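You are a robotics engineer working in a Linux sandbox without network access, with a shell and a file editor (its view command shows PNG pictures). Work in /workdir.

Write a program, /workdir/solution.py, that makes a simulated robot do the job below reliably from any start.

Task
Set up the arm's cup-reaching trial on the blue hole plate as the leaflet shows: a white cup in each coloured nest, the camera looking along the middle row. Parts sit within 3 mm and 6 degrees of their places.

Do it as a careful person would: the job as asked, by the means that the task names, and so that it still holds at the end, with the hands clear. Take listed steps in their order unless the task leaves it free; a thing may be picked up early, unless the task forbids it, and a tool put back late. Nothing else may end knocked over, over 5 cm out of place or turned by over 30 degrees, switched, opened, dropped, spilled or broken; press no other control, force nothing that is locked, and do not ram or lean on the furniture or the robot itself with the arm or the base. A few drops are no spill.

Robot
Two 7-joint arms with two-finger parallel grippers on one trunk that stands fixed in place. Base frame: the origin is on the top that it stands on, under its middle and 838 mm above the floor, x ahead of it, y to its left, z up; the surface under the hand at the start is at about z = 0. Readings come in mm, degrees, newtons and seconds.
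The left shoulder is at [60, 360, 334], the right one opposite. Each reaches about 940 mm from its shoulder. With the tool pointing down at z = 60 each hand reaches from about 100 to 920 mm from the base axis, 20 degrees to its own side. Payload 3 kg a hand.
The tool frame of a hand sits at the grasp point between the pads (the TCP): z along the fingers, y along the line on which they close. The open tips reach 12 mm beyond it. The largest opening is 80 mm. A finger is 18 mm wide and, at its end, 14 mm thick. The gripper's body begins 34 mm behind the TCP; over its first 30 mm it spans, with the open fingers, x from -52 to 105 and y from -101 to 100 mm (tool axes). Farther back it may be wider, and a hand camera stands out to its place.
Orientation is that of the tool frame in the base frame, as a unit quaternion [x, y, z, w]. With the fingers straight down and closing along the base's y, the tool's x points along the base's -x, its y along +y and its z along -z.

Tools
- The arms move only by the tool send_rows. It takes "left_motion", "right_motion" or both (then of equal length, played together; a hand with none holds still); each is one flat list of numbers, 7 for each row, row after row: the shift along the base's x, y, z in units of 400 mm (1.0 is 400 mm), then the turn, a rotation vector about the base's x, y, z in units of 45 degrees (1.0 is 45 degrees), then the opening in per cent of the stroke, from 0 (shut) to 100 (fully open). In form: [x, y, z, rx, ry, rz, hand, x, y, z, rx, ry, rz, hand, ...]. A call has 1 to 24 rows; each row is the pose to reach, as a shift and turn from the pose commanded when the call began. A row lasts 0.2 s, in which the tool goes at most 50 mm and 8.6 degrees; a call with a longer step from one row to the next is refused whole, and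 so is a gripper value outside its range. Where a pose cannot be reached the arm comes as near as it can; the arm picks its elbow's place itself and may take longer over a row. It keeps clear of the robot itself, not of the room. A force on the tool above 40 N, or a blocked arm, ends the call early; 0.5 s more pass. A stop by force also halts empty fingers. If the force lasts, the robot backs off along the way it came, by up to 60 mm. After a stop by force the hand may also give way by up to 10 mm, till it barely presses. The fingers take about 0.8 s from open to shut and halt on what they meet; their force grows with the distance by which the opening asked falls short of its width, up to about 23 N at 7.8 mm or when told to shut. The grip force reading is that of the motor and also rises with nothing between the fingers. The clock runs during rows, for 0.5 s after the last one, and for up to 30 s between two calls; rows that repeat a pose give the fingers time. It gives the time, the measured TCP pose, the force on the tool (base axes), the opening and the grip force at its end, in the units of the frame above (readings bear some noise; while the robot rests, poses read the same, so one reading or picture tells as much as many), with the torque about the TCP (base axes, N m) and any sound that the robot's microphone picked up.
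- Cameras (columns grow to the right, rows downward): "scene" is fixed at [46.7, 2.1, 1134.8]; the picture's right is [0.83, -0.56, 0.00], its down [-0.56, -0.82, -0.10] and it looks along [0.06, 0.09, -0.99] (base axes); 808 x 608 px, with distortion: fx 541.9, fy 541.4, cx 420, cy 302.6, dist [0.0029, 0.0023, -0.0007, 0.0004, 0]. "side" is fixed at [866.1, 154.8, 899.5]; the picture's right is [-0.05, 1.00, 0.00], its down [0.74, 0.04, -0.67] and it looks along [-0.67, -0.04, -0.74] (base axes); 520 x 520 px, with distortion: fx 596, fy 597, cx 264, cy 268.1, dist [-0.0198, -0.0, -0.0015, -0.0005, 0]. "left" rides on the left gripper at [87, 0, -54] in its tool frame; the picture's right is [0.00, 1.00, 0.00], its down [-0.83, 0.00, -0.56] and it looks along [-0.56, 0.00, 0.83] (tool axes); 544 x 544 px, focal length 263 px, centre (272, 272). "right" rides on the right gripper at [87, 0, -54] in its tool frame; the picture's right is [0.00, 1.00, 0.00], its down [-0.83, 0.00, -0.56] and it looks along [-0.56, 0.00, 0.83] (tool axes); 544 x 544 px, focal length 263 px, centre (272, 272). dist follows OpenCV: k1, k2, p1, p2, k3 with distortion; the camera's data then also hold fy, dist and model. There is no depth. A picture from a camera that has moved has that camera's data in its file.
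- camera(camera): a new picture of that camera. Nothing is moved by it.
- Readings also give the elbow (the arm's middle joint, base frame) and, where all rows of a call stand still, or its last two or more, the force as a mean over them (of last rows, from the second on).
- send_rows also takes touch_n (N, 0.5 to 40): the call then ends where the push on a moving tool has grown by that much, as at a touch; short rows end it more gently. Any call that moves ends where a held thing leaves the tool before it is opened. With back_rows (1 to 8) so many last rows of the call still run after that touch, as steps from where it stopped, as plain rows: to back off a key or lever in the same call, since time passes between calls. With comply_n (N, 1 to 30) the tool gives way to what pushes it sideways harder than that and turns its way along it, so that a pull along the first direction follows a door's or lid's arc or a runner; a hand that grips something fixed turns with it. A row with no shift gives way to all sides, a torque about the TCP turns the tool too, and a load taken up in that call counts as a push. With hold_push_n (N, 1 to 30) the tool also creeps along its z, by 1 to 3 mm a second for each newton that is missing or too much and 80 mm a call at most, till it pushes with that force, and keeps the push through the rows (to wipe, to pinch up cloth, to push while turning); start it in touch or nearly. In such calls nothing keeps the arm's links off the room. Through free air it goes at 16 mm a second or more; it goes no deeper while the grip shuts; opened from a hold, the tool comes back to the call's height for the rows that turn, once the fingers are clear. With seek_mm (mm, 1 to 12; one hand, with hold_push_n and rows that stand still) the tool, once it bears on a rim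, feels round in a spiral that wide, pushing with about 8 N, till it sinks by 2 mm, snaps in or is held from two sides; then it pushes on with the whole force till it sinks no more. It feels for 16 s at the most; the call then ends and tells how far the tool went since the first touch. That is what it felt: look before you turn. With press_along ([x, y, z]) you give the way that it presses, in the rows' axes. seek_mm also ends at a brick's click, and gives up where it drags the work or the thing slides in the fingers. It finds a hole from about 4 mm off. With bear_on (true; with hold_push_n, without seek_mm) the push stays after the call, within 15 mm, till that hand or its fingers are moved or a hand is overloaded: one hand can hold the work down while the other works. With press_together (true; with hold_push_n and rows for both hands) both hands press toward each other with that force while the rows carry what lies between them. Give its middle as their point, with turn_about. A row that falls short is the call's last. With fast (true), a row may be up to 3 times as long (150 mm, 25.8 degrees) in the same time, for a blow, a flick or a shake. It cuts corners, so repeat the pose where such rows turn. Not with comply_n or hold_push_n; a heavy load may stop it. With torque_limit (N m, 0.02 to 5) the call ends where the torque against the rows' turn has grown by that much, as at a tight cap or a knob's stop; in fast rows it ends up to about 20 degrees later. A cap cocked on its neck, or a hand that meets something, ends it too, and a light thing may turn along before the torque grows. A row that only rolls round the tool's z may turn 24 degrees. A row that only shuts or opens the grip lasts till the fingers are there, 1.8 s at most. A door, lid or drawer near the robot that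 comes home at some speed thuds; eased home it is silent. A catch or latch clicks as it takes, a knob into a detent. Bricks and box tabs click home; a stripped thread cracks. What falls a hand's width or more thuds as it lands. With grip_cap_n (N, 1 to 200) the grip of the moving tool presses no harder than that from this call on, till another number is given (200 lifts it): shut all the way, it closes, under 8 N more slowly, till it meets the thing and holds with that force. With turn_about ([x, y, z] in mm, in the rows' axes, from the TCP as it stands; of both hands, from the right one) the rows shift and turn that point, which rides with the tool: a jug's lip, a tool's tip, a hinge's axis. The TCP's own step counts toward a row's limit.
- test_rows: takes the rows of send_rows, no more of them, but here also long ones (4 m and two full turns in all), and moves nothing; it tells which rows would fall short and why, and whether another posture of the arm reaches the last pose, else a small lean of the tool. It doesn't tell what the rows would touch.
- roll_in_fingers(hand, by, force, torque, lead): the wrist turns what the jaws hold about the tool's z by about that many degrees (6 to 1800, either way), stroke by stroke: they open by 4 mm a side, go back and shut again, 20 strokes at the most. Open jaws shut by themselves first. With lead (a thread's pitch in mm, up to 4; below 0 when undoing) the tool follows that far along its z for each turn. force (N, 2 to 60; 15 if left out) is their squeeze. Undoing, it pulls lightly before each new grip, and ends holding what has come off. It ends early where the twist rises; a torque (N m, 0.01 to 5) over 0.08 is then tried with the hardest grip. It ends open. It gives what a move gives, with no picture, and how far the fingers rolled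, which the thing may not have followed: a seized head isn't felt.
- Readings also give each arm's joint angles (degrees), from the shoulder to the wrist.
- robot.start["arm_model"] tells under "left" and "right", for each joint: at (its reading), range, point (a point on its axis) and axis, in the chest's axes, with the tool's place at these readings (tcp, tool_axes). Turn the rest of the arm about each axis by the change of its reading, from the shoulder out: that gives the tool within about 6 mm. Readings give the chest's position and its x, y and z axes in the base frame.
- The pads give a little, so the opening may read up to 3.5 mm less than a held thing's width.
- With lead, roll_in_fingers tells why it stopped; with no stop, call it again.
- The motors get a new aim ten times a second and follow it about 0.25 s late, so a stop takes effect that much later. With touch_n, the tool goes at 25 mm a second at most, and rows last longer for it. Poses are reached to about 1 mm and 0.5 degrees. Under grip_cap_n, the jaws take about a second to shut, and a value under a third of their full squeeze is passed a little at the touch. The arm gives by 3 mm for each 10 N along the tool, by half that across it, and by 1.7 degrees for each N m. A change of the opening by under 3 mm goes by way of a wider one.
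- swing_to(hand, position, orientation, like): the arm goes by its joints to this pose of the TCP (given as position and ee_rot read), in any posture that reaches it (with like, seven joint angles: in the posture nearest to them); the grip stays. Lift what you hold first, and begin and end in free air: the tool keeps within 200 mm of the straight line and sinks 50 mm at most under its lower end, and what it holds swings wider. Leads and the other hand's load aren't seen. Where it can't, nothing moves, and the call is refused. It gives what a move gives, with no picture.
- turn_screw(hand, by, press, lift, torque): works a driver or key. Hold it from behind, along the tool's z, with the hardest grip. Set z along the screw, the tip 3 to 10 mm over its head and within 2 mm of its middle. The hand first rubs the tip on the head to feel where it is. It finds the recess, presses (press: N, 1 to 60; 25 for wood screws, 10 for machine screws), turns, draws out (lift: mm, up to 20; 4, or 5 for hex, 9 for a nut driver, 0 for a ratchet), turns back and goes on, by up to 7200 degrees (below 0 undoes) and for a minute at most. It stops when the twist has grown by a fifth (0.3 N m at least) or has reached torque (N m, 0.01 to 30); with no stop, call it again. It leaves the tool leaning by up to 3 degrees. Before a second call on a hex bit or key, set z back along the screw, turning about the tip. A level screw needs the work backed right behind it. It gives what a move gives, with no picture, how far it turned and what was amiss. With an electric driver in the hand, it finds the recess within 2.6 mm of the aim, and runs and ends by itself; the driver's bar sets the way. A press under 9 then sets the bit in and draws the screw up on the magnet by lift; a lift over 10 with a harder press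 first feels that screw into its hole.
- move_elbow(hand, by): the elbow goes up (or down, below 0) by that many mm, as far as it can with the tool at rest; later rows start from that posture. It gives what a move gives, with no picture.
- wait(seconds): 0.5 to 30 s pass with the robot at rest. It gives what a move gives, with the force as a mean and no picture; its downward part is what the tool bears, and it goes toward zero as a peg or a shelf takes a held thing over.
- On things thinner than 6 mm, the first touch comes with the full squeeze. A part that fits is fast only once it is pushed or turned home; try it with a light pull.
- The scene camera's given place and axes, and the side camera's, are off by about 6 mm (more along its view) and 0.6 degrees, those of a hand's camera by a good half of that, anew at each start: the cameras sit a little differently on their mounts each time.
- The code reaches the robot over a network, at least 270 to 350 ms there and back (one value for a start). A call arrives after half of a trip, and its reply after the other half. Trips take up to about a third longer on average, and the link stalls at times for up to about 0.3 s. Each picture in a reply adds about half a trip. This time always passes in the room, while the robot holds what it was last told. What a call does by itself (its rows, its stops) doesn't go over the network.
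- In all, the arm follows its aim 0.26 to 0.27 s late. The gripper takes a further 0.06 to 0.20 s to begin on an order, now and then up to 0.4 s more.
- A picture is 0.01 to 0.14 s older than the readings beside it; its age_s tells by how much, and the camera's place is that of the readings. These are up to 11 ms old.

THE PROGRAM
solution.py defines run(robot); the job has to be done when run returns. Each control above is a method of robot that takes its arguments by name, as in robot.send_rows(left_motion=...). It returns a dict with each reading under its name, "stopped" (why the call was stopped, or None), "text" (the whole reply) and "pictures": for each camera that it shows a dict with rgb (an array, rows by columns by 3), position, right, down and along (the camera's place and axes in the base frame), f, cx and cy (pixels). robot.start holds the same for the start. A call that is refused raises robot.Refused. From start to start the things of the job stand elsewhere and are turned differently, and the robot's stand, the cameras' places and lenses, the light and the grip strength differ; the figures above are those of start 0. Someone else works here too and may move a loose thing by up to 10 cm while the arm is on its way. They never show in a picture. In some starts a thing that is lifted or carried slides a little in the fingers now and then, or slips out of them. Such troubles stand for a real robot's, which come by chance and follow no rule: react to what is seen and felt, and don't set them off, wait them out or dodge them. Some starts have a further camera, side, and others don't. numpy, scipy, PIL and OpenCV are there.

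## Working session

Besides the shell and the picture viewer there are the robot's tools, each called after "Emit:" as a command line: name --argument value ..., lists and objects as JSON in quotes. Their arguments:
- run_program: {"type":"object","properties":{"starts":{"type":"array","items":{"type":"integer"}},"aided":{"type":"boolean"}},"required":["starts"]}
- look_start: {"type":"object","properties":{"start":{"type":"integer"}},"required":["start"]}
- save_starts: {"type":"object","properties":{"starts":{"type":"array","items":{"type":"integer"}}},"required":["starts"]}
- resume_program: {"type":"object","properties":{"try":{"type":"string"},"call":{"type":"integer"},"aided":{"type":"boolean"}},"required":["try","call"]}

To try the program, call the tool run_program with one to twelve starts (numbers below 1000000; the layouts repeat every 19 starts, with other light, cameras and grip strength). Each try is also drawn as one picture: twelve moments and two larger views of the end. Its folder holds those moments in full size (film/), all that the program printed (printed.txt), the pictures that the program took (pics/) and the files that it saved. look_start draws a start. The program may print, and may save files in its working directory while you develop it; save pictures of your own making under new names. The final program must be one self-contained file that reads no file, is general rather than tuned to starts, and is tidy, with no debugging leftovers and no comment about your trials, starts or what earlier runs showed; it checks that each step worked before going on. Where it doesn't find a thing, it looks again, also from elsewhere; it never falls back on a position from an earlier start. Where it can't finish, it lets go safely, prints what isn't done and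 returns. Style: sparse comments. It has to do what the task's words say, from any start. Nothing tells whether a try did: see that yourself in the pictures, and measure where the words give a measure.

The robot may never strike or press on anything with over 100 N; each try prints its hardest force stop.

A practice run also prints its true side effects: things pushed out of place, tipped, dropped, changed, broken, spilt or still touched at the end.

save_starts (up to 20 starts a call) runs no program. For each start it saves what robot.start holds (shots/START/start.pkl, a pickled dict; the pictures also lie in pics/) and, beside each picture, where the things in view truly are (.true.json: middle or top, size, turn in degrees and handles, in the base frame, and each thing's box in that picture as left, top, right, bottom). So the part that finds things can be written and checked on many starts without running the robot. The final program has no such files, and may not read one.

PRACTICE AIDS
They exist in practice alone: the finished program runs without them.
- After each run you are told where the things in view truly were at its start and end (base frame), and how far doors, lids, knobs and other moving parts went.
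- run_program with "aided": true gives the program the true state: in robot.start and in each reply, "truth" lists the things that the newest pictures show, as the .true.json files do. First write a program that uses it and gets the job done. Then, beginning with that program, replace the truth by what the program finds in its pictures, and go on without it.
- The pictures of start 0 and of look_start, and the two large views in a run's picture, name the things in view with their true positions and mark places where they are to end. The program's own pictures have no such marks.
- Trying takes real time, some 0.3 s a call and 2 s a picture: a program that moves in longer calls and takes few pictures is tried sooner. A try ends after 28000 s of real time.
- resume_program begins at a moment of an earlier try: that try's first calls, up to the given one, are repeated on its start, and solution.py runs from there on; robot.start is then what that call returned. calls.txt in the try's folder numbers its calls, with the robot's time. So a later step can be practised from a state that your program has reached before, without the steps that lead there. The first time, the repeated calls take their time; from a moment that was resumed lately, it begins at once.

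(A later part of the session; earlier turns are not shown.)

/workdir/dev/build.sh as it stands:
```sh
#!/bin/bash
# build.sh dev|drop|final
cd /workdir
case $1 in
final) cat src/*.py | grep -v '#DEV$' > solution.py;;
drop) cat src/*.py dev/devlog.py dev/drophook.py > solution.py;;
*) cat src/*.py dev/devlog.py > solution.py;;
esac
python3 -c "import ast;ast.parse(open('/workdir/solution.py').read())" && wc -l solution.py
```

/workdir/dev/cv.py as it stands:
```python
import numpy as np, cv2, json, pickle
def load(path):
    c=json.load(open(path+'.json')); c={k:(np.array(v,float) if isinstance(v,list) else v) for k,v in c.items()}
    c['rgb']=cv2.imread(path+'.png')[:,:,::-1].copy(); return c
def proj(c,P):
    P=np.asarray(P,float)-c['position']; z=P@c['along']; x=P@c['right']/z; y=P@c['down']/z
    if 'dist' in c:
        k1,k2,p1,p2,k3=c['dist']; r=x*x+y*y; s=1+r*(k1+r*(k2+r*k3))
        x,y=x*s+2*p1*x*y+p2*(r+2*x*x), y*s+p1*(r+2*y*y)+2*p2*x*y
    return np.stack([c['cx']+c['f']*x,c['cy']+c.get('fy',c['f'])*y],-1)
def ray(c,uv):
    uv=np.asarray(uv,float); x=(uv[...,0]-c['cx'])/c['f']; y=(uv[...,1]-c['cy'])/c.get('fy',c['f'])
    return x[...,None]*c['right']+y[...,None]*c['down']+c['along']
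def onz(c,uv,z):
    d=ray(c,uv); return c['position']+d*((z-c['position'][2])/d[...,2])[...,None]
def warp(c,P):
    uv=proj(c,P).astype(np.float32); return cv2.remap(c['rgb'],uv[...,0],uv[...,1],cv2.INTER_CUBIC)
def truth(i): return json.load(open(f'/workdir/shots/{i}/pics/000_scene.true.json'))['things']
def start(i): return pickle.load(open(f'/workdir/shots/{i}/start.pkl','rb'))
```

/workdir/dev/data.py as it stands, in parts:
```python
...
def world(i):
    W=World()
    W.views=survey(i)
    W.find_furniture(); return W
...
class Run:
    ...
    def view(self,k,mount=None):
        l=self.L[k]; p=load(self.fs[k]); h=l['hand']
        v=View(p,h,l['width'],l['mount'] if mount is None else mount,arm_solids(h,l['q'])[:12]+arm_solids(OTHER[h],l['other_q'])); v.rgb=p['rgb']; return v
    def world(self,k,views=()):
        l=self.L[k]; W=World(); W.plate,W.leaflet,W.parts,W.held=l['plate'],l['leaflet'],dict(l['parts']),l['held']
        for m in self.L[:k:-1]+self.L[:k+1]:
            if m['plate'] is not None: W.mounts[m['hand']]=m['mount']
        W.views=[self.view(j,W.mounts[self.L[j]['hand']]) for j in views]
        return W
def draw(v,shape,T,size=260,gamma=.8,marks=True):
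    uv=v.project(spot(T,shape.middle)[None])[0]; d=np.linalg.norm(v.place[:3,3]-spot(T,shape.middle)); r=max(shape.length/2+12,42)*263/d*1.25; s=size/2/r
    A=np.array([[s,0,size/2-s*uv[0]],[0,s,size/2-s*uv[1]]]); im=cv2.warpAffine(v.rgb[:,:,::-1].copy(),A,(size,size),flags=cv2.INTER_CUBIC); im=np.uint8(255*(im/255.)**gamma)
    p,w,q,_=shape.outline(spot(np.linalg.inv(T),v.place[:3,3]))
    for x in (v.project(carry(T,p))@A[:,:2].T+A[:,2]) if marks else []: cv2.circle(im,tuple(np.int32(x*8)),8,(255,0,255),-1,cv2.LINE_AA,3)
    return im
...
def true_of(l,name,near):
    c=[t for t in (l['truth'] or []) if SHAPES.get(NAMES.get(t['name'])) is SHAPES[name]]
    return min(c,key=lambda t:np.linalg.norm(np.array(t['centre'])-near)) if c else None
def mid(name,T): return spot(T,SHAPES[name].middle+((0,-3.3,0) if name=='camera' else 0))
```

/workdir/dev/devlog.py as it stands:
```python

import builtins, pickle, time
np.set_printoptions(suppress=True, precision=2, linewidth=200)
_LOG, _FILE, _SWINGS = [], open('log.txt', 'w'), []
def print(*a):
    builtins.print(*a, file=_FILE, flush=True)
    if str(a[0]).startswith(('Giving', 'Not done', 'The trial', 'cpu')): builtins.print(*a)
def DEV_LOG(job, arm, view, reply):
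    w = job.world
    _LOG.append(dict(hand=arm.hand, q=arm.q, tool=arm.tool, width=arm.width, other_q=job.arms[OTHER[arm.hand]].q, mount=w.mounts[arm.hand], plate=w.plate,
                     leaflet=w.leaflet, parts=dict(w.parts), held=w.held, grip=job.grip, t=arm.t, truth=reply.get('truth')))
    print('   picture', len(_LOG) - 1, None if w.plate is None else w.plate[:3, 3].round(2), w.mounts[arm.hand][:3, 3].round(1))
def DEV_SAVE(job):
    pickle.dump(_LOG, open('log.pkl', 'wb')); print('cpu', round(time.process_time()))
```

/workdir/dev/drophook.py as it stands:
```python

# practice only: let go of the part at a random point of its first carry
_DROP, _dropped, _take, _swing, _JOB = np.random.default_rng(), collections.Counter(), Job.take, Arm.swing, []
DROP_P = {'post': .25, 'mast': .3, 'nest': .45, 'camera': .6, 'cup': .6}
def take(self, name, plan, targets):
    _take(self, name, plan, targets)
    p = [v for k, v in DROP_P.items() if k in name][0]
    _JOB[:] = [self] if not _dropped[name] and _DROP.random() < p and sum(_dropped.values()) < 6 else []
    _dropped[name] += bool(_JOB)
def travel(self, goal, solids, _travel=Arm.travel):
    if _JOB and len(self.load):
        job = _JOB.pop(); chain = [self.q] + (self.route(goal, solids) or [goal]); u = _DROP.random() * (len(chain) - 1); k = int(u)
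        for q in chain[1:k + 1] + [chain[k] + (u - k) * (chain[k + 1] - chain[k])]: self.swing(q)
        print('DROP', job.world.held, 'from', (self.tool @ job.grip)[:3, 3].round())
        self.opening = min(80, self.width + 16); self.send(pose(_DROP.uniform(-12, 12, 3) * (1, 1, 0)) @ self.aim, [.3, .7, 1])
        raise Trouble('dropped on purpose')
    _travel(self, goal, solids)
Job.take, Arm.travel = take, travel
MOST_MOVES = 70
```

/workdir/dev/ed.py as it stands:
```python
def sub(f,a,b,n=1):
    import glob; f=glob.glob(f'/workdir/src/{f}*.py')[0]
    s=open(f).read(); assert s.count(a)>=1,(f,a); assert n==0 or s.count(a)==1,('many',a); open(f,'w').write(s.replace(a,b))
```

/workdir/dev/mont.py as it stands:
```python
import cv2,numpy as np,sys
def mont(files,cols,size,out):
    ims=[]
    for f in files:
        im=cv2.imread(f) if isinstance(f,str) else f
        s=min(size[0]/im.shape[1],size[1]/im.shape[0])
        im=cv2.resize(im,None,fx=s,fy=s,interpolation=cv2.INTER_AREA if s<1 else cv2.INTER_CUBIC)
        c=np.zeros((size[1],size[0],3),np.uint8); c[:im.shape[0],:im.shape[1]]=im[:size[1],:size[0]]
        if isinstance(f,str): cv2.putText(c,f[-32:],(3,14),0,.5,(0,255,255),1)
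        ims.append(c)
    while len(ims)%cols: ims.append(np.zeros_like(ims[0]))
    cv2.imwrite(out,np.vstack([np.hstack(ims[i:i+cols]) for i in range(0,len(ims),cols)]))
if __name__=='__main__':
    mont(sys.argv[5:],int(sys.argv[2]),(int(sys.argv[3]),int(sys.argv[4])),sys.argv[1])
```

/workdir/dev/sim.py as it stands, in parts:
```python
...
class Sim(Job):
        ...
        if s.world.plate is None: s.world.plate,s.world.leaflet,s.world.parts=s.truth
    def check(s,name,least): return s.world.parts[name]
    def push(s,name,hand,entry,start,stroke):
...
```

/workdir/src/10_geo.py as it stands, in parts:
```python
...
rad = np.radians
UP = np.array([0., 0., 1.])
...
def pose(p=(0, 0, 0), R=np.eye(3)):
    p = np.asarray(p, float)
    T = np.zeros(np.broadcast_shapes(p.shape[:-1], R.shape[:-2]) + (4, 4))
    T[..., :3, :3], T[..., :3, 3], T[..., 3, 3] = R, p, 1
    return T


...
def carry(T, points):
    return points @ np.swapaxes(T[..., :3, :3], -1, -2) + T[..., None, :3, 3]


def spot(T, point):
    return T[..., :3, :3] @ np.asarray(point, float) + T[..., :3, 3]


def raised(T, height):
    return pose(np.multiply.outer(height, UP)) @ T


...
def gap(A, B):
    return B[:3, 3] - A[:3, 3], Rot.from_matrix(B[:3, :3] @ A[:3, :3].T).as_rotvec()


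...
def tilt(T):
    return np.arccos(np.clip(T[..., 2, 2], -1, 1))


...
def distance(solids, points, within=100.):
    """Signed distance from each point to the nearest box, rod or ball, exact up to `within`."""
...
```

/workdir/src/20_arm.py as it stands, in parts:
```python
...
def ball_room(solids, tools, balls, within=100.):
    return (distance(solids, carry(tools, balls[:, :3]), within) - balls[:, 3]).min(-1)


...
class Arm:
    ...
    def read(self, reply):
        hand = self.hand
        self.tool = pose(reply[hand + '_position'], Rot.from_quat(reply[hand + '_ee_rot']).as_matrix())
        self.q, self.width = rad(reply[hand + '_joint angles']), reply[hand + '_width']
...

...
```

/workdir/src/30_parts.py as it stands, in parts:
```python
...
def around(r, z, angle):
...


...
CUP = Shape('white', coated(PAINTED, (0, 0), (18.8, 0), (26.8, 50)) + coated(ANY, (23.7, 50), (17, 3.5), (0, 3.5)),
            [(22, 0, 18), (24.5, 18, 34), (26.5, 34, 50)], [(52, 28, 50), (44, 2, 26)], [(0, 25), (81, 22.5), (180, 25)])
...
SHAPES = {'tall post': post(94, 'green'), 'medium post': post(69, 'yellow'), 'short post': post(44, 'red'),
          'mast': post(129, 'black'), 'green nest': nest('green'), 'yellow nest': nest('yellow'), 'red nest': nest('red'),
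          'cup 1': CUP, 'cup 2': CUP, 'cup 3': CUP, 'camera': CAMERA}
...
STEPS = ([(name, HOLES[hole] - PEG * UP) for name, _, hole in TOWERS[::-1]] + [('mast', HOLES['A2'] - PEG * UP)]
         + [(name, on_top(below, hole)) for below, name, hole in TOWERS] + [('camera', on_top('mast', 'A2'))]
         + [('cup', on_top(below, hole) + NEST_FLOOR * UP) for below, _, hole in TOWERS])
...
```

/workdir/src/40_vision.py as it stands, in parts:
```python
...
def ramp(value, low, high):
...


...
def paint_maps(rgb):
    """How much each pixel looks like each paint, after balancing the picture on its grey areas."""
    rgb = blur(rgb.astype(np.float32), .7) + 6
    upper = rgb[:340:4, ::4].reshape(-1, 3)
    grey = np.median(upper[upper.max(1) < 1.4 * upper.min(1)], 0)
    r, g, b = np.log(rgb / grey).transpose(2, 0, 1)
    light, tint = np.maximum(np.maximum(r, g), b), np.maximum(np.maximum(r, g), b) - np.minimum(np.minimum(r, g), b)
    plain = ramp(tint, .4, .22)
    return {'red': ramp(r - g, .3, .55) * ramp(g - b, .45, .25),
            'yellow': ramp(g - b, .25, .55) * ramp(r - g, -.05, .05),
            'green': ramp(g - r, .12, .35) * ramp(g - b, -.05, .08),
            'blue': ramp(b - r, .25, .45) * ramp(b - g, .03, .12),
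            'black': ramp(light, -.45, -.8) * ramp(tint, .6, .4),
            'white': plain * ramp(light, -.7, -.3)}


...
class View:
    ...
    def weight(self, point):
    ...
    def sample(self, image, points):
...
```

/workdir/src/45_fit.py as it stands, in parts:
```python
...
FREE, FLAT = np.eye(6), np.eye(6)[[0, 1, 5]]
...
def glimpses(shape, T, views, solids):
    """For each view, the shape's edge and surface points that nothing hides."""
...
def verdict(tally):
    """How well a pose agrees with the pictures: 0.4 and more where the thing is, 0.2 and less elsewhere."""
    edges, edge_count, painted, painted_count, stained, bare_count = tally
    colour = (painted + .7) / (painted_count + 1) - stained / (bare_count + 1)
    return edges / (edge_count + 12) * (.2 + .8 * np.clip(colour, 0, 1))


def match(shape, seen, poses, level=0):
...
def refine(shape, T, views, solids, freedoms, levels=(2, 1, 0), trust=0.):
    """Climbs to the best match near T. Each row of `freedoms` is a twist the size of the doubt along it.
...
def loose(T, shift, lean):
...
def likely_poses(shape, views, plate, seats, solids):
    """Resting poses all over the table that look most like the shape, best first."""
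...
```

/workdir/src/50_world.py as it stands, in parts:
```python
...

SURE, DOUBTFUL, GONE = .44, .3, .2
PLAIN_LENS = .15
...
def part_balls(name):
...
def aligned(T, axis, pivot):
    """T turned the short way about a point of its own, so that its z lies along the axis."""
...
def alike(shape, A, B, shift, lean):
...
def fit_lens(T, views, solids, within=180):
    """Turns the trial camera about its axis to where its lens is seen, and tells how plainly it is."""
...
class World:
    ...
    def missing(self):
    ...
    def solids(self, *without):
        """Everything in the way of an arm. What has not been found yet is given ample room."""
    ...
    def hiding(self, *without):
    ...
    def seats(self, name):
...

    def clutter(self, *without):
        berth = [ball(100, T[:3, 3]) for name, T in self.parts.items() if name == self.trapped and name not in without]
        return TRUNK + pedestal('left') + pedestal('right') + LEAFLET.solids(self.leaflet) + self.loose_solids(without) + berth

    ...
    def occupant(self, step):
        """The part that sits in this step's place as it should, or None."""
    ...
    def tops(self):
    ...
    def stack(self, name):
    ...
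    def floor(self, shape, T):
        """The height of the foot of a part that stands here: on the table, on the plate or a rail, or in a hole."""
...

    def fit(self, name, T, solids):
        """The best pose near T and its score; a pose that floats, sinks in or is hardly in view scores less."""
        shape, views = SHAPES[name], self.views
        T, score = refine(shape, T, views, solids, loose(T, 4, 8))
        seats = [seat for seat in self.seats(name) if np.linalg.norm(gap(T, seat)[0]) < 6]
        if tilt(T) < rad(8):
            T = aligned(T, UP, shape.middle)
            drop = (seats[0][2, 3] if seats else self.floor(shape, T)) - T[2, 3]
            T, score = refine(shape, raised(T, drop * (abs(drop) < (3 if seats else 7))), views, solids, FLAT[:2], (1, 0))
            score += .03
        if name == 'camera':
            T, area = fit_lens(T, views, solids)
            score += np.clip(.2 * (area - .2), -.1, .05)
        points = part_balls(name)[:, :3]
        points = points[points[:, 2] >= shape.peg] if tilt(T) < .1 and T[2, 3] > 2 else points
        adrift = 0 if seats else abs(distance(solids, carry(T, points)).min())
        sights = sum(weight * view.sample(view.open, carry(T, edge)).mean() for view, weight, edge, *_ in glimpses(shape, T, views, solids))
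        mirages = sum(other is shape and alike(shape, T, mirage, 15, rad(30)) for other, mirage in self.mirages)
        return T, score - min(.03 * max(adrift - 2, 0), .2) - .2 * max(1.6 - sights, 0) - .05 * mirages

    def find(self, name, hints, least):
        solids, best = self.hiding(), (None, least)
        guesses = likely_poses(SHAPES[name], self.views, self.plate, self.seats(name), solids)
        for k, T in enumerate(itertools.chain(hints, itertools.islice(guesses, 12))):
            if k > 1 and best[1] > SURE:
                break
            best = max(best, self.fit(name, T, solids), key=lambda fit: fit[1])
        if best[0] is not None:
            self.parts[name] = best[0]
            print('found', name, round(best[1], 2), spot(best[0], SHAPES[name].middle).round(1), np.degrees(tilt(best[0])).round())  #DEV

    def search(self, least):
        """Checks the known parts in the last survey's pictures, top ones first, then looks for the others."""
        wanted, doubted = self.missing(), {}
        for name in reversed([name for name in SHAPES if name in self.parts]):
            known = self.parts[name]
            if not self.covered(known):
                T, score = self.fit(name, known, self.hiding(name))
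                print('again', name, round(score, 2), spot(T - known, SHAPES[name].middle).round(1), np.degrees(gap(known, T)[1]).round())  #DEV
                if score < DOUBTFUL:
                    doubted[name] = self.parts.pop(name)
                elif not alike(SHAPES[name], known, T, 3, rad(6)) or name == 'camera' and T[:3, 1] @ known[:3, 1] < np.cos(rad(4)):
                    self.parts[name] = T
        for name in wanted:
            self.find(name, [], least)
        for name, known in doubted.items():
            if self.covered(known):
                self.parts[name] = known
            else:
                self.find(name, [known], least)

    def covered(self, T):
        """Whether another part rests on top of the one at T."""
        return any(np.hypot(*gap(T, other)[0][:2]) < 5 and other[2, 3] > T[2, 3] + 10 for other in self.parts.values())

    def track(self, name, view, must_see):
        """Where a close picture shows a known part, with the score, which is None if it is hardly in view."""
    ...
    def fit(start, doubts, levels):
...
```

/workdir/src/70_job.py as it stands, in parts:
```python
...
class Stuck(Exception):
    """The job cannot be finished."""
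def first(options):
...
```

```bash
cd /workdir/dev; export OMP_NUM_THREADS=1 OPENBLAS_NUM_THREADS=1; cat t7.py; cat > v9.py <<'E'
from data import *
import data
LAST=[0]; _v=verdict
def spy(t): LAST[0]=t; return _v(t)
data.verdict=spy
res=collections.defaultdict(list)
for d in sorted(glob.glob('/workdir/runs/01[5-7]_*')):
    if not os.path.exists(d+'/log.pkl'): continue
    R=Run(os.path.basename(d)); k=[k for k,l in enumerate(R.L) if len(l['parts'])==11][0]
    W=R.world(k,range(k))
    for n,T in W.parts.items():
        s=match(SHAPES[n],glimpses(SHAPES[n],T,W.views,W.hiding(n)),T[None]); e,ec,p,pc,st,bc=LAST[0][:,0]
        res[n[:3] if 'cup' in n else n].append((s[0],e/(ec+12),(p+.7)/(pc+1),st/(bc+1)))
for n,x in res.items(): x=np.array(x); print(f'{n:12}','min',x.min(0),'median',np.median(x,0),'max',x.max(0))
E
python3 v9.py
```

```text
from t4 import *
import io,contextlib
for i in map(int,sys.argv[1:]):
    t0=time.time(); W=world(i); o=io.StringIO()
    with contextlib.redirect_stdout(o): W.search(DOUBTFUL)
    sc={l[6:].split(' [')[0].rsplit(' ',1)[0]:float(l.split(' [')[0].split()[-1]) for l in o.getvalue().splitlines()}
    out=f'{i:2d} {time.time()-t0:3.0f}s'
    for n,sh in SHAPES.items():
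        if n not in W.parts: out+=f' | {n} MISSING'; continue
        T=W.parts[n]; c=spot(T,sh.middle+((0,-3.3,0) if n=='camera' else 0)); t=min((t for t in truth(i) if SHAPES.get(NAMES.get(t['name'])) is sh),key=lambda t:np.linalg.norm(c-t['centre']))
        e=np.linalg.norm(c-t['centre']); dt=np.degrees(tilt(T))-t['tilt']
        out+=f' |{n[0]+n[-1]} {sc[n]:.2f} {e:.1f}'+(f'/{dt:.0f}d' if abs(dt)>1.5 else '')
        if n=='camera': out+=f" t{t['tilt']} y{(np.degrees(np.arctan2(T[1,0],T[0,0]))-t['yaw']+180)%360-180:.1f}"
    print(out,flush=True)
    pickle.dump((W.plate,W.leaflet,W.parts),open(f'/workdir/dev/w{i}.pkl','wb'))
tall post    min [0.36 0.5  0.51 0.  ] median [0.47 0.62 0.77 0.01] max [0.64 0.69 0.95 0.03]
medium post  min [0.38 0.42 0.51 0.  ] median [0.44 0.61 0.72 0.01] max [0.57 0.68 0.94 0.08]
short post   min [0.38 0.43 0.55 0.  ] median [0.47 0.6  0.77 0.02] max [0.58 0.66 0.92 0.05]
mast         min [0.65 0.68 0.93 0.  ] median [0.73 0.75 0.95 0.  ] max [0.78 0.8  0.97 0.  ]
green nest   min [0.58 0.59 0.98 0.  ] median [0.63 0.64 0.99 0.  ] max [0.67 0.68 0.99 0.  ]
yellow nest  min [0.57 0.57 0.98 0.  ] median [0.64 0.65 0.99 0.  ] max [0.7  0.71 1.   0.  ]
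red nest     min [0.63 0.64 0.97 0.  ] median [0.67 0.68 0.99 0.  ] max [0.71 0.72 1.   0.  ]
cup          min [0.38 0.4  0.66 0.  ] median [0.53 0.6  0.86 0.  ] max [0.67 0.69 0.97 0.  ]
camera       min [0.19 0.25 0.73 0.  ] median [0.53 0.54 0.96 0.  ] max [0.62 0.64 1.   0.  ]
```

```bash
cd /workdir/dev; export OMP_NUM_THREADS=1 OPENBLAS_NUM_THREADS=1; python3 - <<'E'
from ed import sub
sub('45',"colour = (painted + .7) / (painted_count + 1) - stained / (bare_count + 1)","colour = np.minimum(1.3 * (painted + .6) / (painted_count + 1), 1) - stained / (bare_count + 1)")
sub('40',"plain * ramp(light, -.7, -.3)","plain * ramp(light, -.95, -.55)")
s=open('/workdir/src/50_world.py').read()
a=s.index('    def fit(self'); b=s.index('    def find(self')
s=s[:a]+'''    def fit(self, name, T, solids):
        """The best pose near T and its score. A part that is nearly upright is also tried as standing level."""
        shape = SHAPES[name]
        fits = [refine(shape, T, self.views, solids, loose(T, 4, 8))]
        T = fits[0][0]
        if tilt(T) < rad(16):
            fits, T = fits[:int(tilt(T) > rad(8))], aligned(T, UP, shape.middle)
            seat = self.seat_near(name, T)
            drop = (self.floor(shape, T) if seat is None else seat[2, 3]) - T[2, 3]
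            fits.append(refine(shape, raised(T, drop * (abs(drop) < (7 if seat is None else 3))), self.views, solids, FLAT[:2], (1, 0)))
        return max((self.weigh(name, *fit, solids) for fit in fits), key=lambda fit: fit[1])

    def weigh(self, name, T, score, solids):
        """A pose counts for less where it floats, sinks in, leans oddly, is hardly in view or has misled before."""
        shape, views = SHAPES[name], self.views
        if name == 'camera':
            T, area = fit_lens(T, views, solids)
            score += np.clip(.2 * (area - .2), -.1, .05)
        points = part_balls(name)[:, :3]
        points = points[points[:, 2] >= shape.peg] if tilt(T) < .1 and T[2, 3] > 2 else points
        adrift = abs(distance(solids, carry(T, points)).min()) * (self.seat_near(name, T) is None)
        odd = min(abs(tilt(T) - rad(lean)) for lean, _ in shape.rests) > rad(7)
        sights = sum(weight * view.sample(view.open, carry(T, edge)).mean() for view, weight, edge, *_ in glimpses(shape, T, views, solids))
        mirages = sum(other is shape and alike(shape, T, mirage, 15, rad(30)) for other, mirage in self.mirages)
        return T, (score + .03 * (tilt(T) < .01) - .03 * odd - min(.03 * max(adrift - 2, 0), .2)
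                   - .2 * max(1.6 - sights, 0) - .05 * mirages)

'''+s[b:]
s=s.replace('''    def clutter(self''','''    def seat_near(self, name, T):
        return next((seat for seat in self.seats(name) if np.linalg.norm(gap(T, seat)[0]) < 6), None)

    def clutter(self''')
open('/workdir/src/50_world.py','w').write(s)
E
cat > v10.py <<'E'
"""true and false scores per shape"""
from data import *
for name in sys.argv[1:]:
    R=Run(name); k=[k for k,l in enumerate(R.L) if len(l['parts'])==11][0]
    W=R.world(k,range(k)); out=name[-7:]; parts=dict(W.parts); t0=time.time()
    for n in SHAPES:
        W.parts=dict(parts); s=W.fit(n,parts[n],W.hiding(n))[1]; out+=f' |{n[0]+n[-1]} {100*s:.0f}'
        if n in ('cup 1','cup 2') or 'nest' in n and n!='yellow nest': continue
        for keep in (parts,{m:T for m,T in parts.items() if SHAPES[m] is SHAPES[n]}):
            W.parts=keep; solids=W.hiding()
            s=max([W.fit(n,T,solids)[1] for T in itertools.islice(likely_poses(SHAPES[n],W.views,W.plate,W.seats(n),solids),4)]+[0]); out+=f' {100*s:.0f}'
    print(out,f'{time.time()-t0:.0f}s',flush=True)
E
(python3 v10.py 015_start{0,16,3,4,7,9} 017_start{12,13,14} > /tmp/a.txt & python3 v10.py 016_start{1,10,11,5,6,8} 017_start{15,17,18} > /tmp/b.txt; wait); cat /tmp/a.txt /tmp/b.txt
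```

```text
_start0 |tt 70 3 4 |mt 42 23 23 |st 68 0 15 |mt 81 0 0 |gt 65 |yt 63 55 55 |rt 70 |c1 64 |c2 63 |c3 65 5 19 |ca 61 0 31 32s
start16 |tt 44 32 31 |mt 51 2 16 |st 54 5 15 |mt 72 0 0 |gt 68 |yt 61 50 50 |rt 69 |c1 71 |c2 60 |c3 63 23 23 |ca 57 0 36 38s
_start3 |tt 58 0 18 |mt 54 7 17 |st 54 5 16 |mt 77 0 0 |gt 65 |yt 57 33 33 |rt 70 |c1 67 |c2 66 |c3 61 1 26 |ca 57 0 35 35s
_start4 |tt 50 32 32 |mt 61 6 17 |st 61 5 16 |mt 79 4 4 |gt 59 |yt 72 63 63 |rt 65 |c1 67 |c2 64 |c3 65 26 27 |ca 72 0 38 36s
_start7 |tt 60 3 18 |mt 65 4 17 |st 59 0 16 |mt 80 0 0 |gt 65 |yt 71 61 61 |rt 74 |c1 63 |c2 58 |c3 61 19 24 |ca 52 5 39 33s
_start9 |tt 57 8 0 |mt 64 4 17 |st 61 0 16 |mt 81 0 0 |gt 68 |yt 62 53 53 |rt 74 |c1 65 |c2 66 |c3 63 19 19 |ca 56 3 36 34s
start12 |tt 69 7 18 |mt 51 4 17 |st 52 0 16 |mt 80 1 1 |gt 64 |yt 70 62 62 |rt 72 |c1 61 |c2 63 |c3 63 22 23 |ca 68 1 39 65s
start13 |tt 53 35 35 |mt 63 4 17 |st 61 1 15 |mt 76 2 2 |gt 69 |yt 69 59 59 |rt 64 |c1 72 |c2 63 |c3 61 25 25 |ca 65 0 37 73s
start14 |tt 71 0 16 |mt 65 0 15 |st 67 0 14 |mt 79 0 0 |gt 68 |yt 68 60 60 |rt 71 |c1 69 |c2 67 |c3 39 17 59 |ca 10 11 30 200s
_start1 |tt 65 5 17 |mt 51 5 17 |st 59 6 15 |mt 74 5 5 |gt 65 |yt 68 60 60 |rt 72 |c1 69 |c2 71 |c3 64 14 21 |ca 61 0 39 31s
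start10 |tt 54 36 36 |mt 60 12 17 |st 42 0 15 |mt 75 0 0 |gt 65 |yt 67 59 59 |rt 67 |c1 69 |c2 67 |c3 65 0 34 |ca 66 0 34 44s
start11 |tt 63 9 18 |mt 60 2 17 |st 65 5 16 |mt 78 0 0 |gt 70 |yt 66 55 55 |rt 75 |c1 67 |c2 63 |c3 62 23 23 |ca 62 2 39 38s
_start5 |tt 47 0 17 |mt 53 3 16 |st 51 1 15 |mt 71 0 0 |gt 67 |yt 67 58 56 |rt 68 |c1 72 |c2 68 |c3 65 11 11 |ca 65 0 38 34s
_start6 |tt 55 0 18 |mt 67 9 17 |st 56 3 15 |mt 81 0 0 |gt 64 |yt 70 63 63 |rt 71 |c1 63 |c2 62 |c3 61 21 28 |ca 63 0 34 35s
_start8 |tt 53 0 18 |mt 49 11 3 |st 57 4 16 |mt 78 0 0 |gt 59 |yt 75 66 66 |rt 64 |c1 61 |c2 61 |c3 61 24 23 |ca 59 3 44 33s
start15 |tt 61 7 18 |mt 55 0 17 |st 49 0 16 |mt 80 0 0 |gt 67 |yt 67 56 56 |rt 73 |c1 66 |c2 63 |c3 66 2 25 |ca 55 1 32 64s
start17 |tt 56 6 18 |mt 64 2 16 |st 54 6 15 |mt 76 0 0 |gt 64 |yt 65 56 56 |rt 70 |c1 65 |c2 60 |c3 61 18 18 |ca 56 6 36 68s
start18 |tt 63 0 18 |mt 55 14 13 |st 62 1 14 |mt 79 0 0 |gt 71 |yt 61 49 49 |rt 68 |c1 65 |c2 63 |c3 61 30 26 |ca 62 1 28 60s
```

```bash
cd /workdir/dev; export OMP_NUM_THREADS=1 OPENBLAS_NUM_THREADS=1; python3 - <<'E'
from ed import sub
s=open('/workdir/src/50_world.py').read()
a=s.index('    def search(self'); b=s.index('    def covered(self')
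s=s[:a]+'''    def search(self, least):
        """Checks the known parts in the last survey's pictures, top ones first, then looks for the others, plain ones first."""
        wanted = {name: [] for name in self.missing()}
        mistakable = {SHAPES[name].paint for name in wanted}
        for name in reversed([name for name in SHAPES if name in self.parts]):
            known = self.parts[name]
            if not self.covered(known):
                T, score = self.fit(name, known, self.hiding(name))
                print('again', name, round(score, 2), spot(T - known, SHAPES[name].middle).round(1), np.degrees(gap(known, T)[1]).round())  #DEV
                if score < (.4 if SHAPES[name].paint in mistakable else DOUBTFUL):
                    wanted[name] = [self.parts.pop(name)]
                elif not alike(SHAPES[name], known, T, 3, rad(6)) or name == 'camera' and T[:3, 1] @ known[:3, 1] < np.cos(rad(4)):
                    self.parts[name] = T
        for bar, (name, hints) in itertools.product((SURE, least), wanted.items()):
            if name not in self.parts and hints and self.covered(hints[0]):
                self.parts[name] = hints[0]
            elif name not in self.parts:
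                self.find(name, hints, bar)

'''+s[b:]
s=s.replace("SURE, DOUBTFUL, GONE = .44, .3, .2","SURE, DOUBTFUL, GONE = .48, .3, .2")
open('/workdir/src/50_world.py','w').write(s)
E
cat > v11.py <<'E'
"""track scores at true places and at empty places"""
from data import *
rng=np.random.default_rng(0); res=collections.defaultdict(list); low=[]
for name in sys.argv[1:]:
    R=Run(name); k0=[k for k,l in enumerate(R.L) if len(l['parts'])==11][0]
    for k in range(k0,len(R.L)):
        l=R.L[k]
        if l['held'] or l['tool'][2,3]>280: continue
        W=R.world(k); v=R.view(k,W.mounts[l['hand']])
        for n in W.tops():
            T=W.parts[n]; t=true_of(l,n,mid(n,T))
            if t is None or np.linalg.norm(np.array(t['centre'])-mid(n,T))>3.5: continue
            near=np.linalg.norm(spot(l['tool'],(0,0,70))-mid(n,T))<60
            s=W.track(n,v,near)[1]
            if s is None: continue
            key=n.split()[-1] if 'nest' in n else n[:3]
            res[key,'near' if near else 'far'].append(s)
            if s<.3: low.append((name,k,n,near,round(s,2)))
            if rng.random()<.5:
                W.parts[n]=pose(around(rng.uniform(45,70),0,rng.uniform(0,7)))@T
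                if ball_room(W.solids(n)[3:],W.parts[n],part_balls(n))>2:
                    s=W.track(n,v,near)[1]
                    if s is not None: res[key,'absent'].append(s)
                W.parts[n]=T
pickle.dump((dict(res),low),open(f'/tmp/v11_{sys.argv[1]}.pkl','wb'))
E
rm -f /tmp/v11_*; (python3 v11.py 015_start{0,16,3,4,7,9} 017_start{12,13,14} & python3 v11.py 016_start{1,10,11,5,6,8} 017_start{15,17,18}; wait); python3 - <<'E'
import glob,pickle,collections,numpy as np
np.set_printoptions(precision=2,suppress=True)
res=collections.defaultdict(list); low=[]
for f in glob.glob('/tmp/v11_*'):
    r,l=pickle.load(open(f,'rb')); low+=l
    for k,x in r.items(): res[k]+=x
for k,x in sorted(res.items()): print(k,len(x),np.percentile(x,[0,2,10,50,90,98,100]))
print(low)
E
```

```text
('cam', 'absent') 46 [-0.04 -0.04 -0.01  0.03  0.14  0.17  0.18]
('cam', 'far') 86 [0.3  0.36 0.43 0.52 0.62 0.67 0.7 ]
('cam', 'near') 81 [0.4  0.42 0.45 0.54 0.62 0.66 0.69]
('cup', 'absent') 99 [-0.07 -0.04 -0.01  0.03  0.1   0.17  0.2 ]
('cup', 'far') 227 [0.32 0.42 0.48 0.58 0.69 0.74 0.78]
('cup', 'near') 94 [0.24 0.43 0.52 0.61 0.68 0.72 0.73]
('mas', 'absent') 34 [-0.03 -0.03 -0.01  0.    0.06  0.15  0.26]
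('mas', 'far') 56 [0.46 0.53 0.57 0.71 0.76 0.78 0.79]
('mas', 'near') 38 [0.44 0.47 0.56 0.69 0.74 0.76 0.77]
('med', 'absent') 52 [-0.03 -0.02 -0.01  0.01  0.04  0.07  0.14]
('med', 'far') 87 [0.13 0.25 0.34 0.51 0.61 0.66 0.7 ]
('med', 'near') 47 [0.32 0.34 0.4  0.55 0.68 0.71 0.73]
('nest', 'absent') 156 [-0.02 -0.01 -0.01  0.01  0.02  0.07  0.37]
('nest', 'far') 371 [0.4  0.47 0.53 0.6  0.65 0.67 0.7 ]
('nest', 'near') 126 [0.48 0.53 0.54 0.6  0.64 0.68 0.71]
('sho', 'absent') 39 [-0.05 -0.03 -0.01  0.    0.05  0.1   0.14]
('sho', 'far') 53 [0.18 0.34 0.46 0.58 0.63 0.65 0.65]
('sho', 'near') 54 [0.44 0.44 0.49 0.58 0.69 0.7  0.72]
('tal', 'absent') 40 [-0.02 -0.01 -0.01  0.01  0.05  0.08  0.12]
('tal', 'far') 83 [0.21 0.36 0.47 0.56 0.65 0.68 0.69]
('tal', 'near') 44 [0.45 0.48 0.51 0.6  0.68 0.71 0.71]
[('016_start10', 14, 'short post', np.False_, np.float64(0.18)), ('015_start0', 50, 'medium post', np.False_, np.float64(0.26)), ('015_start0', 71, 'tall post', np.False_, np.float64(0.21)), ('015_start0', 80, 'medium post', np.False_, np.float64(0.28)), ('015_start0', 84, 'medium post', np.False_, np.float64(0.26)), ('017_start12', 129, 'camera', np.False_, np.float64(0.3)), ('017_start13', 30, 'medium post', np.False_, np.float64(0.13)), ('017_start14', 55, 'medium post', np.False_, np.float64(0.24)), ('017_start14', 68, 'medium post', np.False_, np.float64(0.25)), ('017_start14', 73, 'medium post', np.False_, np.float64(0.26)), ('017_start14', 140, 'cup 3', np.True_, np.float64(0.24))]
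```

```bash
cd /workdir/dev; export OMP_NUM_THREADS=1 OPENBLAS_NUM_THREADS=1; python3 - <<'E'
from ed import sub
sub('70',"def check(self, name, least):","def check(self, name):")
sub('70',"score < (least if other == name else GONE)]","score < GONE / (1 if other == name else 1.8)]")
sub('70',"self.check(name, DOUBTFUL)","self.check(name)",0)
sub('70',"self.check(name, GONE)","self.check(name)")
sub('70',"self.check('camera', GONE)","self.check('camera')")
sub('50',"SURE, DOUBTFUL, GONE = .48, .3, .2","SURE, DOUBTFUL, GONE = .48, .3, .22")
sub('70','''        names = [name for name in self.world.unplaced() if name.startswith(STEPS[step][0])]
        if not names:
            raise Stuck(f'the {STEPS[step][0]} is out of place under another part')
        return min(names, key=lambda name: np.linalg.norm(gap(self.world.parts[name], self.world.seat(step))[0]))
''','''        world = self.world
        names = [name for name in world.parts if name.startswith(STEPS[step][0]) and name not in world.placed()]
        return min(names, key=lambda name: (name not in world.tops(), np.linalg.norm(gap(world.parts[name], world.seat(step))[0])))
''')
sub('70','''        """A loose part that blocks this step's place, or that the step would shut in."""
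        world, seat = self.world, self.world.seat(step)
''','''        """A part that rests on this one, blocks the step's place, or would be shut in by the step."""
        world, seat = self.world, self.world.seat(step)
        if name not in world.tops():
            return max(world.stack(name), key=lambda other: world.parts[other][2, 3])
''')
sub('50','''    def unplaced(self):
        placed = [self.occupant(step) for step in range(len(STEPS))]
        return [name for name in self.tops() if name not in placed]
''','''    def placed(self):
        return [self.occupant(step) for step in range(len(STEPS))]

    def unplaced(self):
        return [name for name in self.tops() if name not in self.placed()]
''')
E
sed -i 's/def check(s,name,least)/def check(s,name)/' sim.py; (python3 t7.py 14 0 1 2 3 4 5 6 7 8 > /tmp/a.txt & python3 t7.py 9 10 11 12 13 15 16 17 18 > /tmp/b.txt; wait); cat /tmp/a.txt /tmp/b.txt
```

```text
14  61s |tt 0.71 0.6 |mt 0.60 0.8 |st 0.70 0.7 |mt 0.76 0.6 |gt 0.66 0.8 |yt 0.68 1.5 |rt 0.71 0.7 |c1 0.65 1.3 |c2 0.64 1.5 |c3 0.58 0.8 |ca 0.63 1.0 t0 y-1.0
 0  48s |tt 0.72 1.3 |mt 0.43 0.4 |st 0.68 0.3 |mt 0.82 0.6 |gt 0.66 1.1 |yt 0.64 0.8/3d |rt 0.70 1.2 |c1 0.64 0.5 |c2 0.65 0.7 |c3 0.63 0.3 |ca 0.62 0.7 t0 y0.5
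 1  40s |tt 0.66 1.1 |mt 0.53 0.5 |st 0.58 0.2 |mt 0.77 0.8 |gt 0.66 0.7 |yt 0.68 1.3 |rt 0.71 0.8 |c1 0.71 1.9 |c2 0.69 1.3 |c3 0.64 1.2 |ca 0.61 0.7 t0 y0.5
 2  76s |tt 0.50 0.7 |mt 0.45 0.7 |st 0.60 0.5 |mt 0.78 0.7 |gt 0.68 1.0 |yt 0.65 1.3/2d |rt 0.73 0.6 |c1 0.64 1.2 |c2 0.64 1.2 |c3 0.61 0.8 |ca 0.56 0.8 t0 y-0.5
 3  47s |tt 0.62 0.2 |mt 0.55 1.2 |st 0.57 0.7 |mt 0.78 0.5 |gt 0.65 0.4 |yt 0.57 2.1/-2d |rt 0.70 1.0 |c1 0.65 1.4 |c2 0.68 1.0 |c3 0.61 0.9 |ca 0.56 0.4 t0 y0.0
 4  40s |tt 0.50 1.4 |mt 0.54 1.3 |st 0.62 1.0 |mt 0.79 1.2 |gt 0.59 0.5 |yt 0.71 1.1 |rt 0.66 0.9 |c1 0.66 0.8 |c2 0.64 0.8 |c3 0.63 0.7 |ca 0.72 0.5 t0 y0.0
 5  65s |tt 0.50 0.7 |mt 0.51 1.1 |st 0.47 0.6 |mt 0.73 1.0 |gt 0.66 1.2 |yt 0.67 0.8 |rt 0.68 1.0 |c1 0.71 1.4 |c2 0.68 1.2 |c3 0.64 0.7 |ca 0.64 0.8 t0 y-0.0
 6  34s |tt 0.55 0.4 |mt 0.67 0.8 |st 0.60 0.6 |mt 0.81 0.7 |gt 0.64 0.7 |yt 0.70 0.5 |rt 0.73 0.5 |c1 0.64 0.5 |c2 0.63 0.8 |c3 0.62 0.8 |ca 0.64 0.7 t0 y1.0
 7  36s |tt 0.60 0.6 |mt 0.65 0.8 |st 0.61 0.5 |mt 0.80 0.7 |gt 0.65 0.7 |yt 0.71 0.6 |rt 0.74 0.5 |c1 0.62 1.2 |c2 0.61 0.9 |c3 0.59 1.1 |ca 0.51 0.7 t78 y3.1
 8  32s |tt 0.55 0.5 |mt 0.48 0.8 |st 0.58 0.5 |mt 0.79 0.6 |gt 0.59 0.7 |yt 0.74 1.2 |rt 0.65 1.0/2d |c1 0.62 0.3 |c2 0.61 0.4 |c3 0.60 0.4 |ca 0.60 1.2 t93 y-3.4
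 9  60s |tt 0.56 0.4 |mt 0.65 0.8 |st 0.64 0.3 |mt 0.81 0.8 |gt 0.68 0.9 |yt 0.61 1.1 |rt 0.73 0.6 |c1 0.65 1.1 |c2 0.66 0.5 |c3 0.63 0.1 |ca 0.57 1.1/3d t59 y-1.5
10  56s |tt 0.53 0.6 |mt 0.56 0.5 |st 0.43 0.3/2d |mt 0.77 0.7 |gt 0.65 0.8 |yt 0.67 1.3 |rt 0.67 1.3 |c1 0.69 1.5 |c2 0.67 1.2 |c3 0.64 1.0 |ca 0.65 0.9 t0 y0.1
11  44s |tt 0.66 0.8 |mt 0.57 0.7 |st 0.65 1.2 |mt 0.81 0.6 |gt 0.71 1.2 |yt 0.64 1.5 |rt 0.75 1.1 |c1 0.68 0.9 |c2 0.63 0.9 |c3 0.60 0.8 |ca 0.61 0.8 t93 y-1.6
12  73s |tt 0.67 1.1 |mt 0.49 1.2 |st 0.48 0.9 |mt 0.79 0.9 |gt 0.64 0.5/2d |yt 0.69 1.0 |rt 0.73 0.9 |c1 0.62 1.8 |c2 0.63 0.8 |c3 0.62 1.0 |ca 0.67 1.0 t0 y0.5
13  39s |tt 0.53 1.1 |mt 0.62 0.6 |st 0.60 0.4 |mt 0.77 0.8 |gt 0.69 1.1 |yt 0.69 0.5 |rt 0.64 1.0 |c1 0.72 0.5 |c2 0.62 0.6 |c3 0.62 1.2 |ca 0.64 0.4 t0 y0.5
15  55s |tt 0.61 0.9 |mt 0.57 0.7 |st 0.47 0.7 |mt 0.79 0.8 |gt 0.66 0.6 |yt 0.67 0.9 |rt 0.74 0.9 |c1 0.66 0.3 |c2 0.64 0.4 |c3 0.62 0.5 |ca 0.53 0.8 t93 y-0.3
16  47s |tt 0.50 0.1 |mt 0.50 0.6 |st 0.56 0.4 |mt 0.71 0.6 |gt 0.68 0.9 |yt 0.61 0.5 |rt 0.70 1.2 |c1 0.70 1.0 |c2 0.61 1.0 |c3 0.60 0.9 |ca 0.57 0.7 t93 y1.2
17  34s |tt 0.57 0.9 |mt 0.59 1.1 |st 0.49 0.3 |mt 0.76 1.0 |gt 0.62 0.8 |yt 0.64 0.7 |rt 0.69 1.0 |c1 0.66 1.5 |c2 0.61 1.0 |c3 0.60 0.3 |ca 0.57 1.4/-2d t93 y0.3
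18  33s |tt 0.52 1.0 |mt 0.55 0.8 |st 0.62 0.7 |mt 0.77 0.5 |gt 0.71 1.5 |yt 0.62 1.0 |rt 0.66 0.6 |c1 0.65 1.6 |c2 0.64 1.2 |c3 0.61 2.1 |ca 0.62 1.1 t0 y0.0
```

```bash
cd /workdir/dev; export OMP_NUM_THREADS=1 OPENBLAS_NUM_THREADS=1; grep -n -E "^(found|again|MOVE|DROP|not|the|no )|picture (8|9|17|18|26|27) " ../runs/017_start14/log.txt | head -34 | cut -c1-150; python3 - <<'E'
from data import *
R=Run('017_start14')
for k in range(0,30):
    print(k,len(R.L[k]['parts']),[(t['name'][-3:],np.round(t['centre']).astype(int).tolist()) for t in R.L[k]['truth'] if 'white' in t['name']]) if k in (0,2,4,6,8,9,12,17,26) else 0
E
```

```text
22:   picture 8 None [0. 0. 0.]
23:found tall post 0.64 [ 448.7 -327.6   47. ] 0.0
24:found medium post 0.49 [186.8 -32.3  34.5] 0.0
25:found short post 0.64 [441.4  60.4  22. ] 0.0
26:found mast 0.74 [ 414.8 -215.3   68.5] 0.0
27:found green nest 0.66 [ 131.4 -131.4   14.5] 0.0
28:found yellow nest 0.68 [264.  305.8  14.5] 0.0
29:found red nest 0.7 [425.2 -62.1  14.5] 0.0
30:found cup 1 0.6 [419.1 356.8  25. ] 0.0
31:found cup 2 0.58 [332.8 388.8  25. ] 0.0
32:found cup 3 0.41 [267.8 170.1  43.7] 176.0
34:   picture 9 [310.23  10.01   0.  ] [-0.4 -0.2 -7.2]
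53:   picture 17 [310.23  10.     0.  ] [-2.6 -0.5  7.6]
54:again cup 3 0.37 [-2.4 -0.5  0.2] [-2.  8. -0.]
55:again cup 2 0.55 [-0.1  0.   0. ] [ 0. -0.  0.]
56:again cup 1 0.6 [-0.1  0.1  0. ] [ 0. -0.  0.]
57:again red nest 0.7 [ 0.1 -0.1  0. ] [-0. -0. -0.]
58:again yellow nest 0.68 [ 0.1 -0.2  0. ] [ 0. -0.  0.]
59:again green nest 0.67 [ 0.1 -0.  -0. ] [ 0. -0. -0.]
60:again mast 0.76 [ 0.1 -0.1  0. ] [ 0. -0. -0.]
61:again short post 0.63 [-0.1  0.2  0. ] [0. 0. 0.]
62:again medium post 0.54 [-0.1 -0.1  0. ] [-0. -0. -0.]
63:again tall post 0.63 [ 0.1 -0.2 -0. ] [ 0. -0. -0.]
65:   picture 18 [310.25   9.99   0.  ] [-2.8 -0.4  7.6]
82:   picture 26 [310.25  10.01   0.  ] [-1.4 -0.5 -7.3]
83:again cup 3 0.36 [-0.2  0.1 -0.2] [ 0.  0. -0.]
84:again cup 2 0.55 [-0.2  0.1  0. ] [-0.  0. -0.]
85:again cup 1 0.61 [-0.1  0.2  0. ] [-0. -0.  0.]
86:again red nest 0.69 [ 0.2 -0.2  0. ] [-0.  0. -0.]
87:again yellow nest 0.68 [-0.1 -0.2 -0. ] [-0. -0. -0.]
88:again green nest 0.67 [ 0.2 -0.1  0. ] [ 0. -0.  0.]
89:again mast 0.76 [ 0.1 -0.1 -0. ] [-0.  0.  0.]
90:again short post 0.63 [-0.1  0.4  0. ] [-0.  0. -0.]
91:again medium post 0.59 [-0.1 -0.2 -0. ] [-0.  0. -0.]
0 0 [('cup', [418, 356, 25]), ('cup', [332, 388, 25]), ('cup', [48, 205, 25]), ('era', [263, 168, 39])]
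2 0 [('cup', [418, 356, 25]), ('cup', [332, 388, 25]), ('cup', [48, 205, 25]), ('era', [263, 168, 39])]
4 0 [('cup', [418, 356, 25]), ('cup', [332, 388, 25]), ('cup', [48, 205, 25]), ('era', [263, 168, 39])]
6 0 [('cup', [418, 356, 25]), ('cup', [332, 388, 25]), ('cup', [48, 205, 25]), ('era', [263, 168, 39])]
8 0 [('cup', [418, 356, 25]), ('cup', [332, 388, 25]), ('cup', [48, 205, 25]), ('era', [263, 168, 39])]
9 10 [('cup', [418, 356, 25]), ('cup', [332, 388, 25]), ('cup', [48, 205, 25]), ('era', [263, 168, 39])]
12 10 [('cup', [418, 356, 25]), ('cup', [332, 388, 25]), ('cup', [48, 205, 25]), ('era', [263, 168, 39])]
17 10 [('cup', [418, 356, 25]), ('cup', [332, 388, 25]), ('cup', [48, 205, 25]), ('era', [263, 168, 39])]
26 10 [('cup', [418, 356, 25]), ('cup', [332, 388, 25]), ('cup', [48, 205, 25]), ('era', [263, 168, 39])]
```

```bash
cd /workdir/dev; export OMP_NUM_THREADS=1 OPENBLAS_NUM_THREADS=1; python3 - <<'E'
from data import *
print([(t['name'][-3:],np.round(t['centre']).astype(int).tolist()) for t in truth(14) if 'white' in t['name']])
R=Run('017_start14'); W=R.world(9,range(9)); W.parts={}; W.search(.3); print(W.missing())
T=pose((48,205,0)); ims=[]
for j in range(9):
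    v=W.views[j]
    if v.sample(v.open,spot(T,CUP.middle)[None])[0]>0: ims.append(draw(v,CUP,T,220)); print(j,v.weight(T[:3,3]),match(CUP,glimpses(CUP,T,[v],W.hiding('cup 3')),T[None]))
cv2.imwrite('m1.png',np.hstack(ims))
E
```

```text
[('cup', [418, 356, 25]), ('cup', [332, 388, 25]), ('cup', [48, 205, 25]), ('era', [263, 168, 39])]
found tall post 0.68 [ 448.8 -327.7   47. ] 0.0
found medium post 0.58 [186.7 -32.3  34.5] 0.0
found short post 0.68 [441.5  60.5  22. ] 0.0
found mast 0.76 [ 414.9 -215.4   68.5] 0.0
found green nest 0.66 [ 131.3 -131.3   14.5] 0.0
found yellow nest 0.68 [264.2 305.9  14.5] 0.0
found red nest 0.71 [425.3 -62.1  14.5] 0.0
found cup 1 0.66 [419.1 356.8  25. ] 0.0
found cup 2 0.66 [332.8 388.7  25. ] 0.0
found cup 3 0.57 [ 47.5 206.1  25. ] 0.0
found camera 0.63 [266.5 170.4  38.6] 0.0
[]
2 0.3280115161195879 [0.42]
3 0.6166979112368217 [0.43]
4 0.3585593034759413 [0.46]
5 0.33083667659392346 [0.41]
6 0.30876365468940375 [0.14]
7 0.5083819713134724 [0.42]
8 0.6351377261968593 [0.37]
```

View /workdir/dev/m1.png

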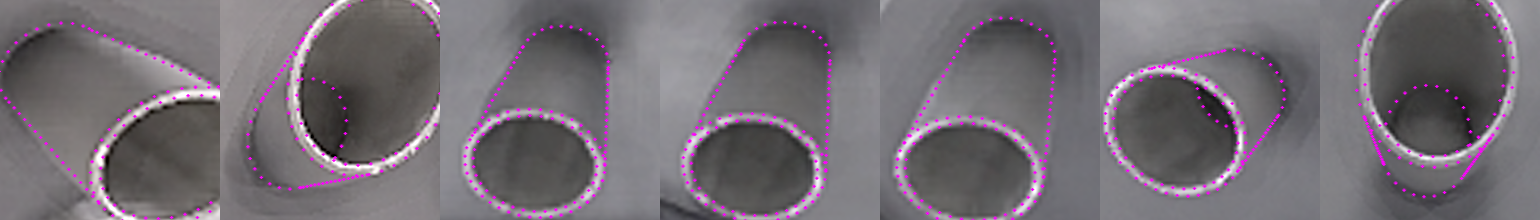

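```bash
cd /workdir; ls runs/016_start0; cat runs/016_start0/printed.txt | head; dev/build.sh dev; df -h /workdir | tail -1; du -sh runs
```

```text
calls.txt
film
film.png
log.pkl
log.txt
pics
printed.txt
solution.py
The trial is set up.
cpu 163
1774 solution.py
/dev/vda        252G  2.6G   79G   4% /
966M	runs
```

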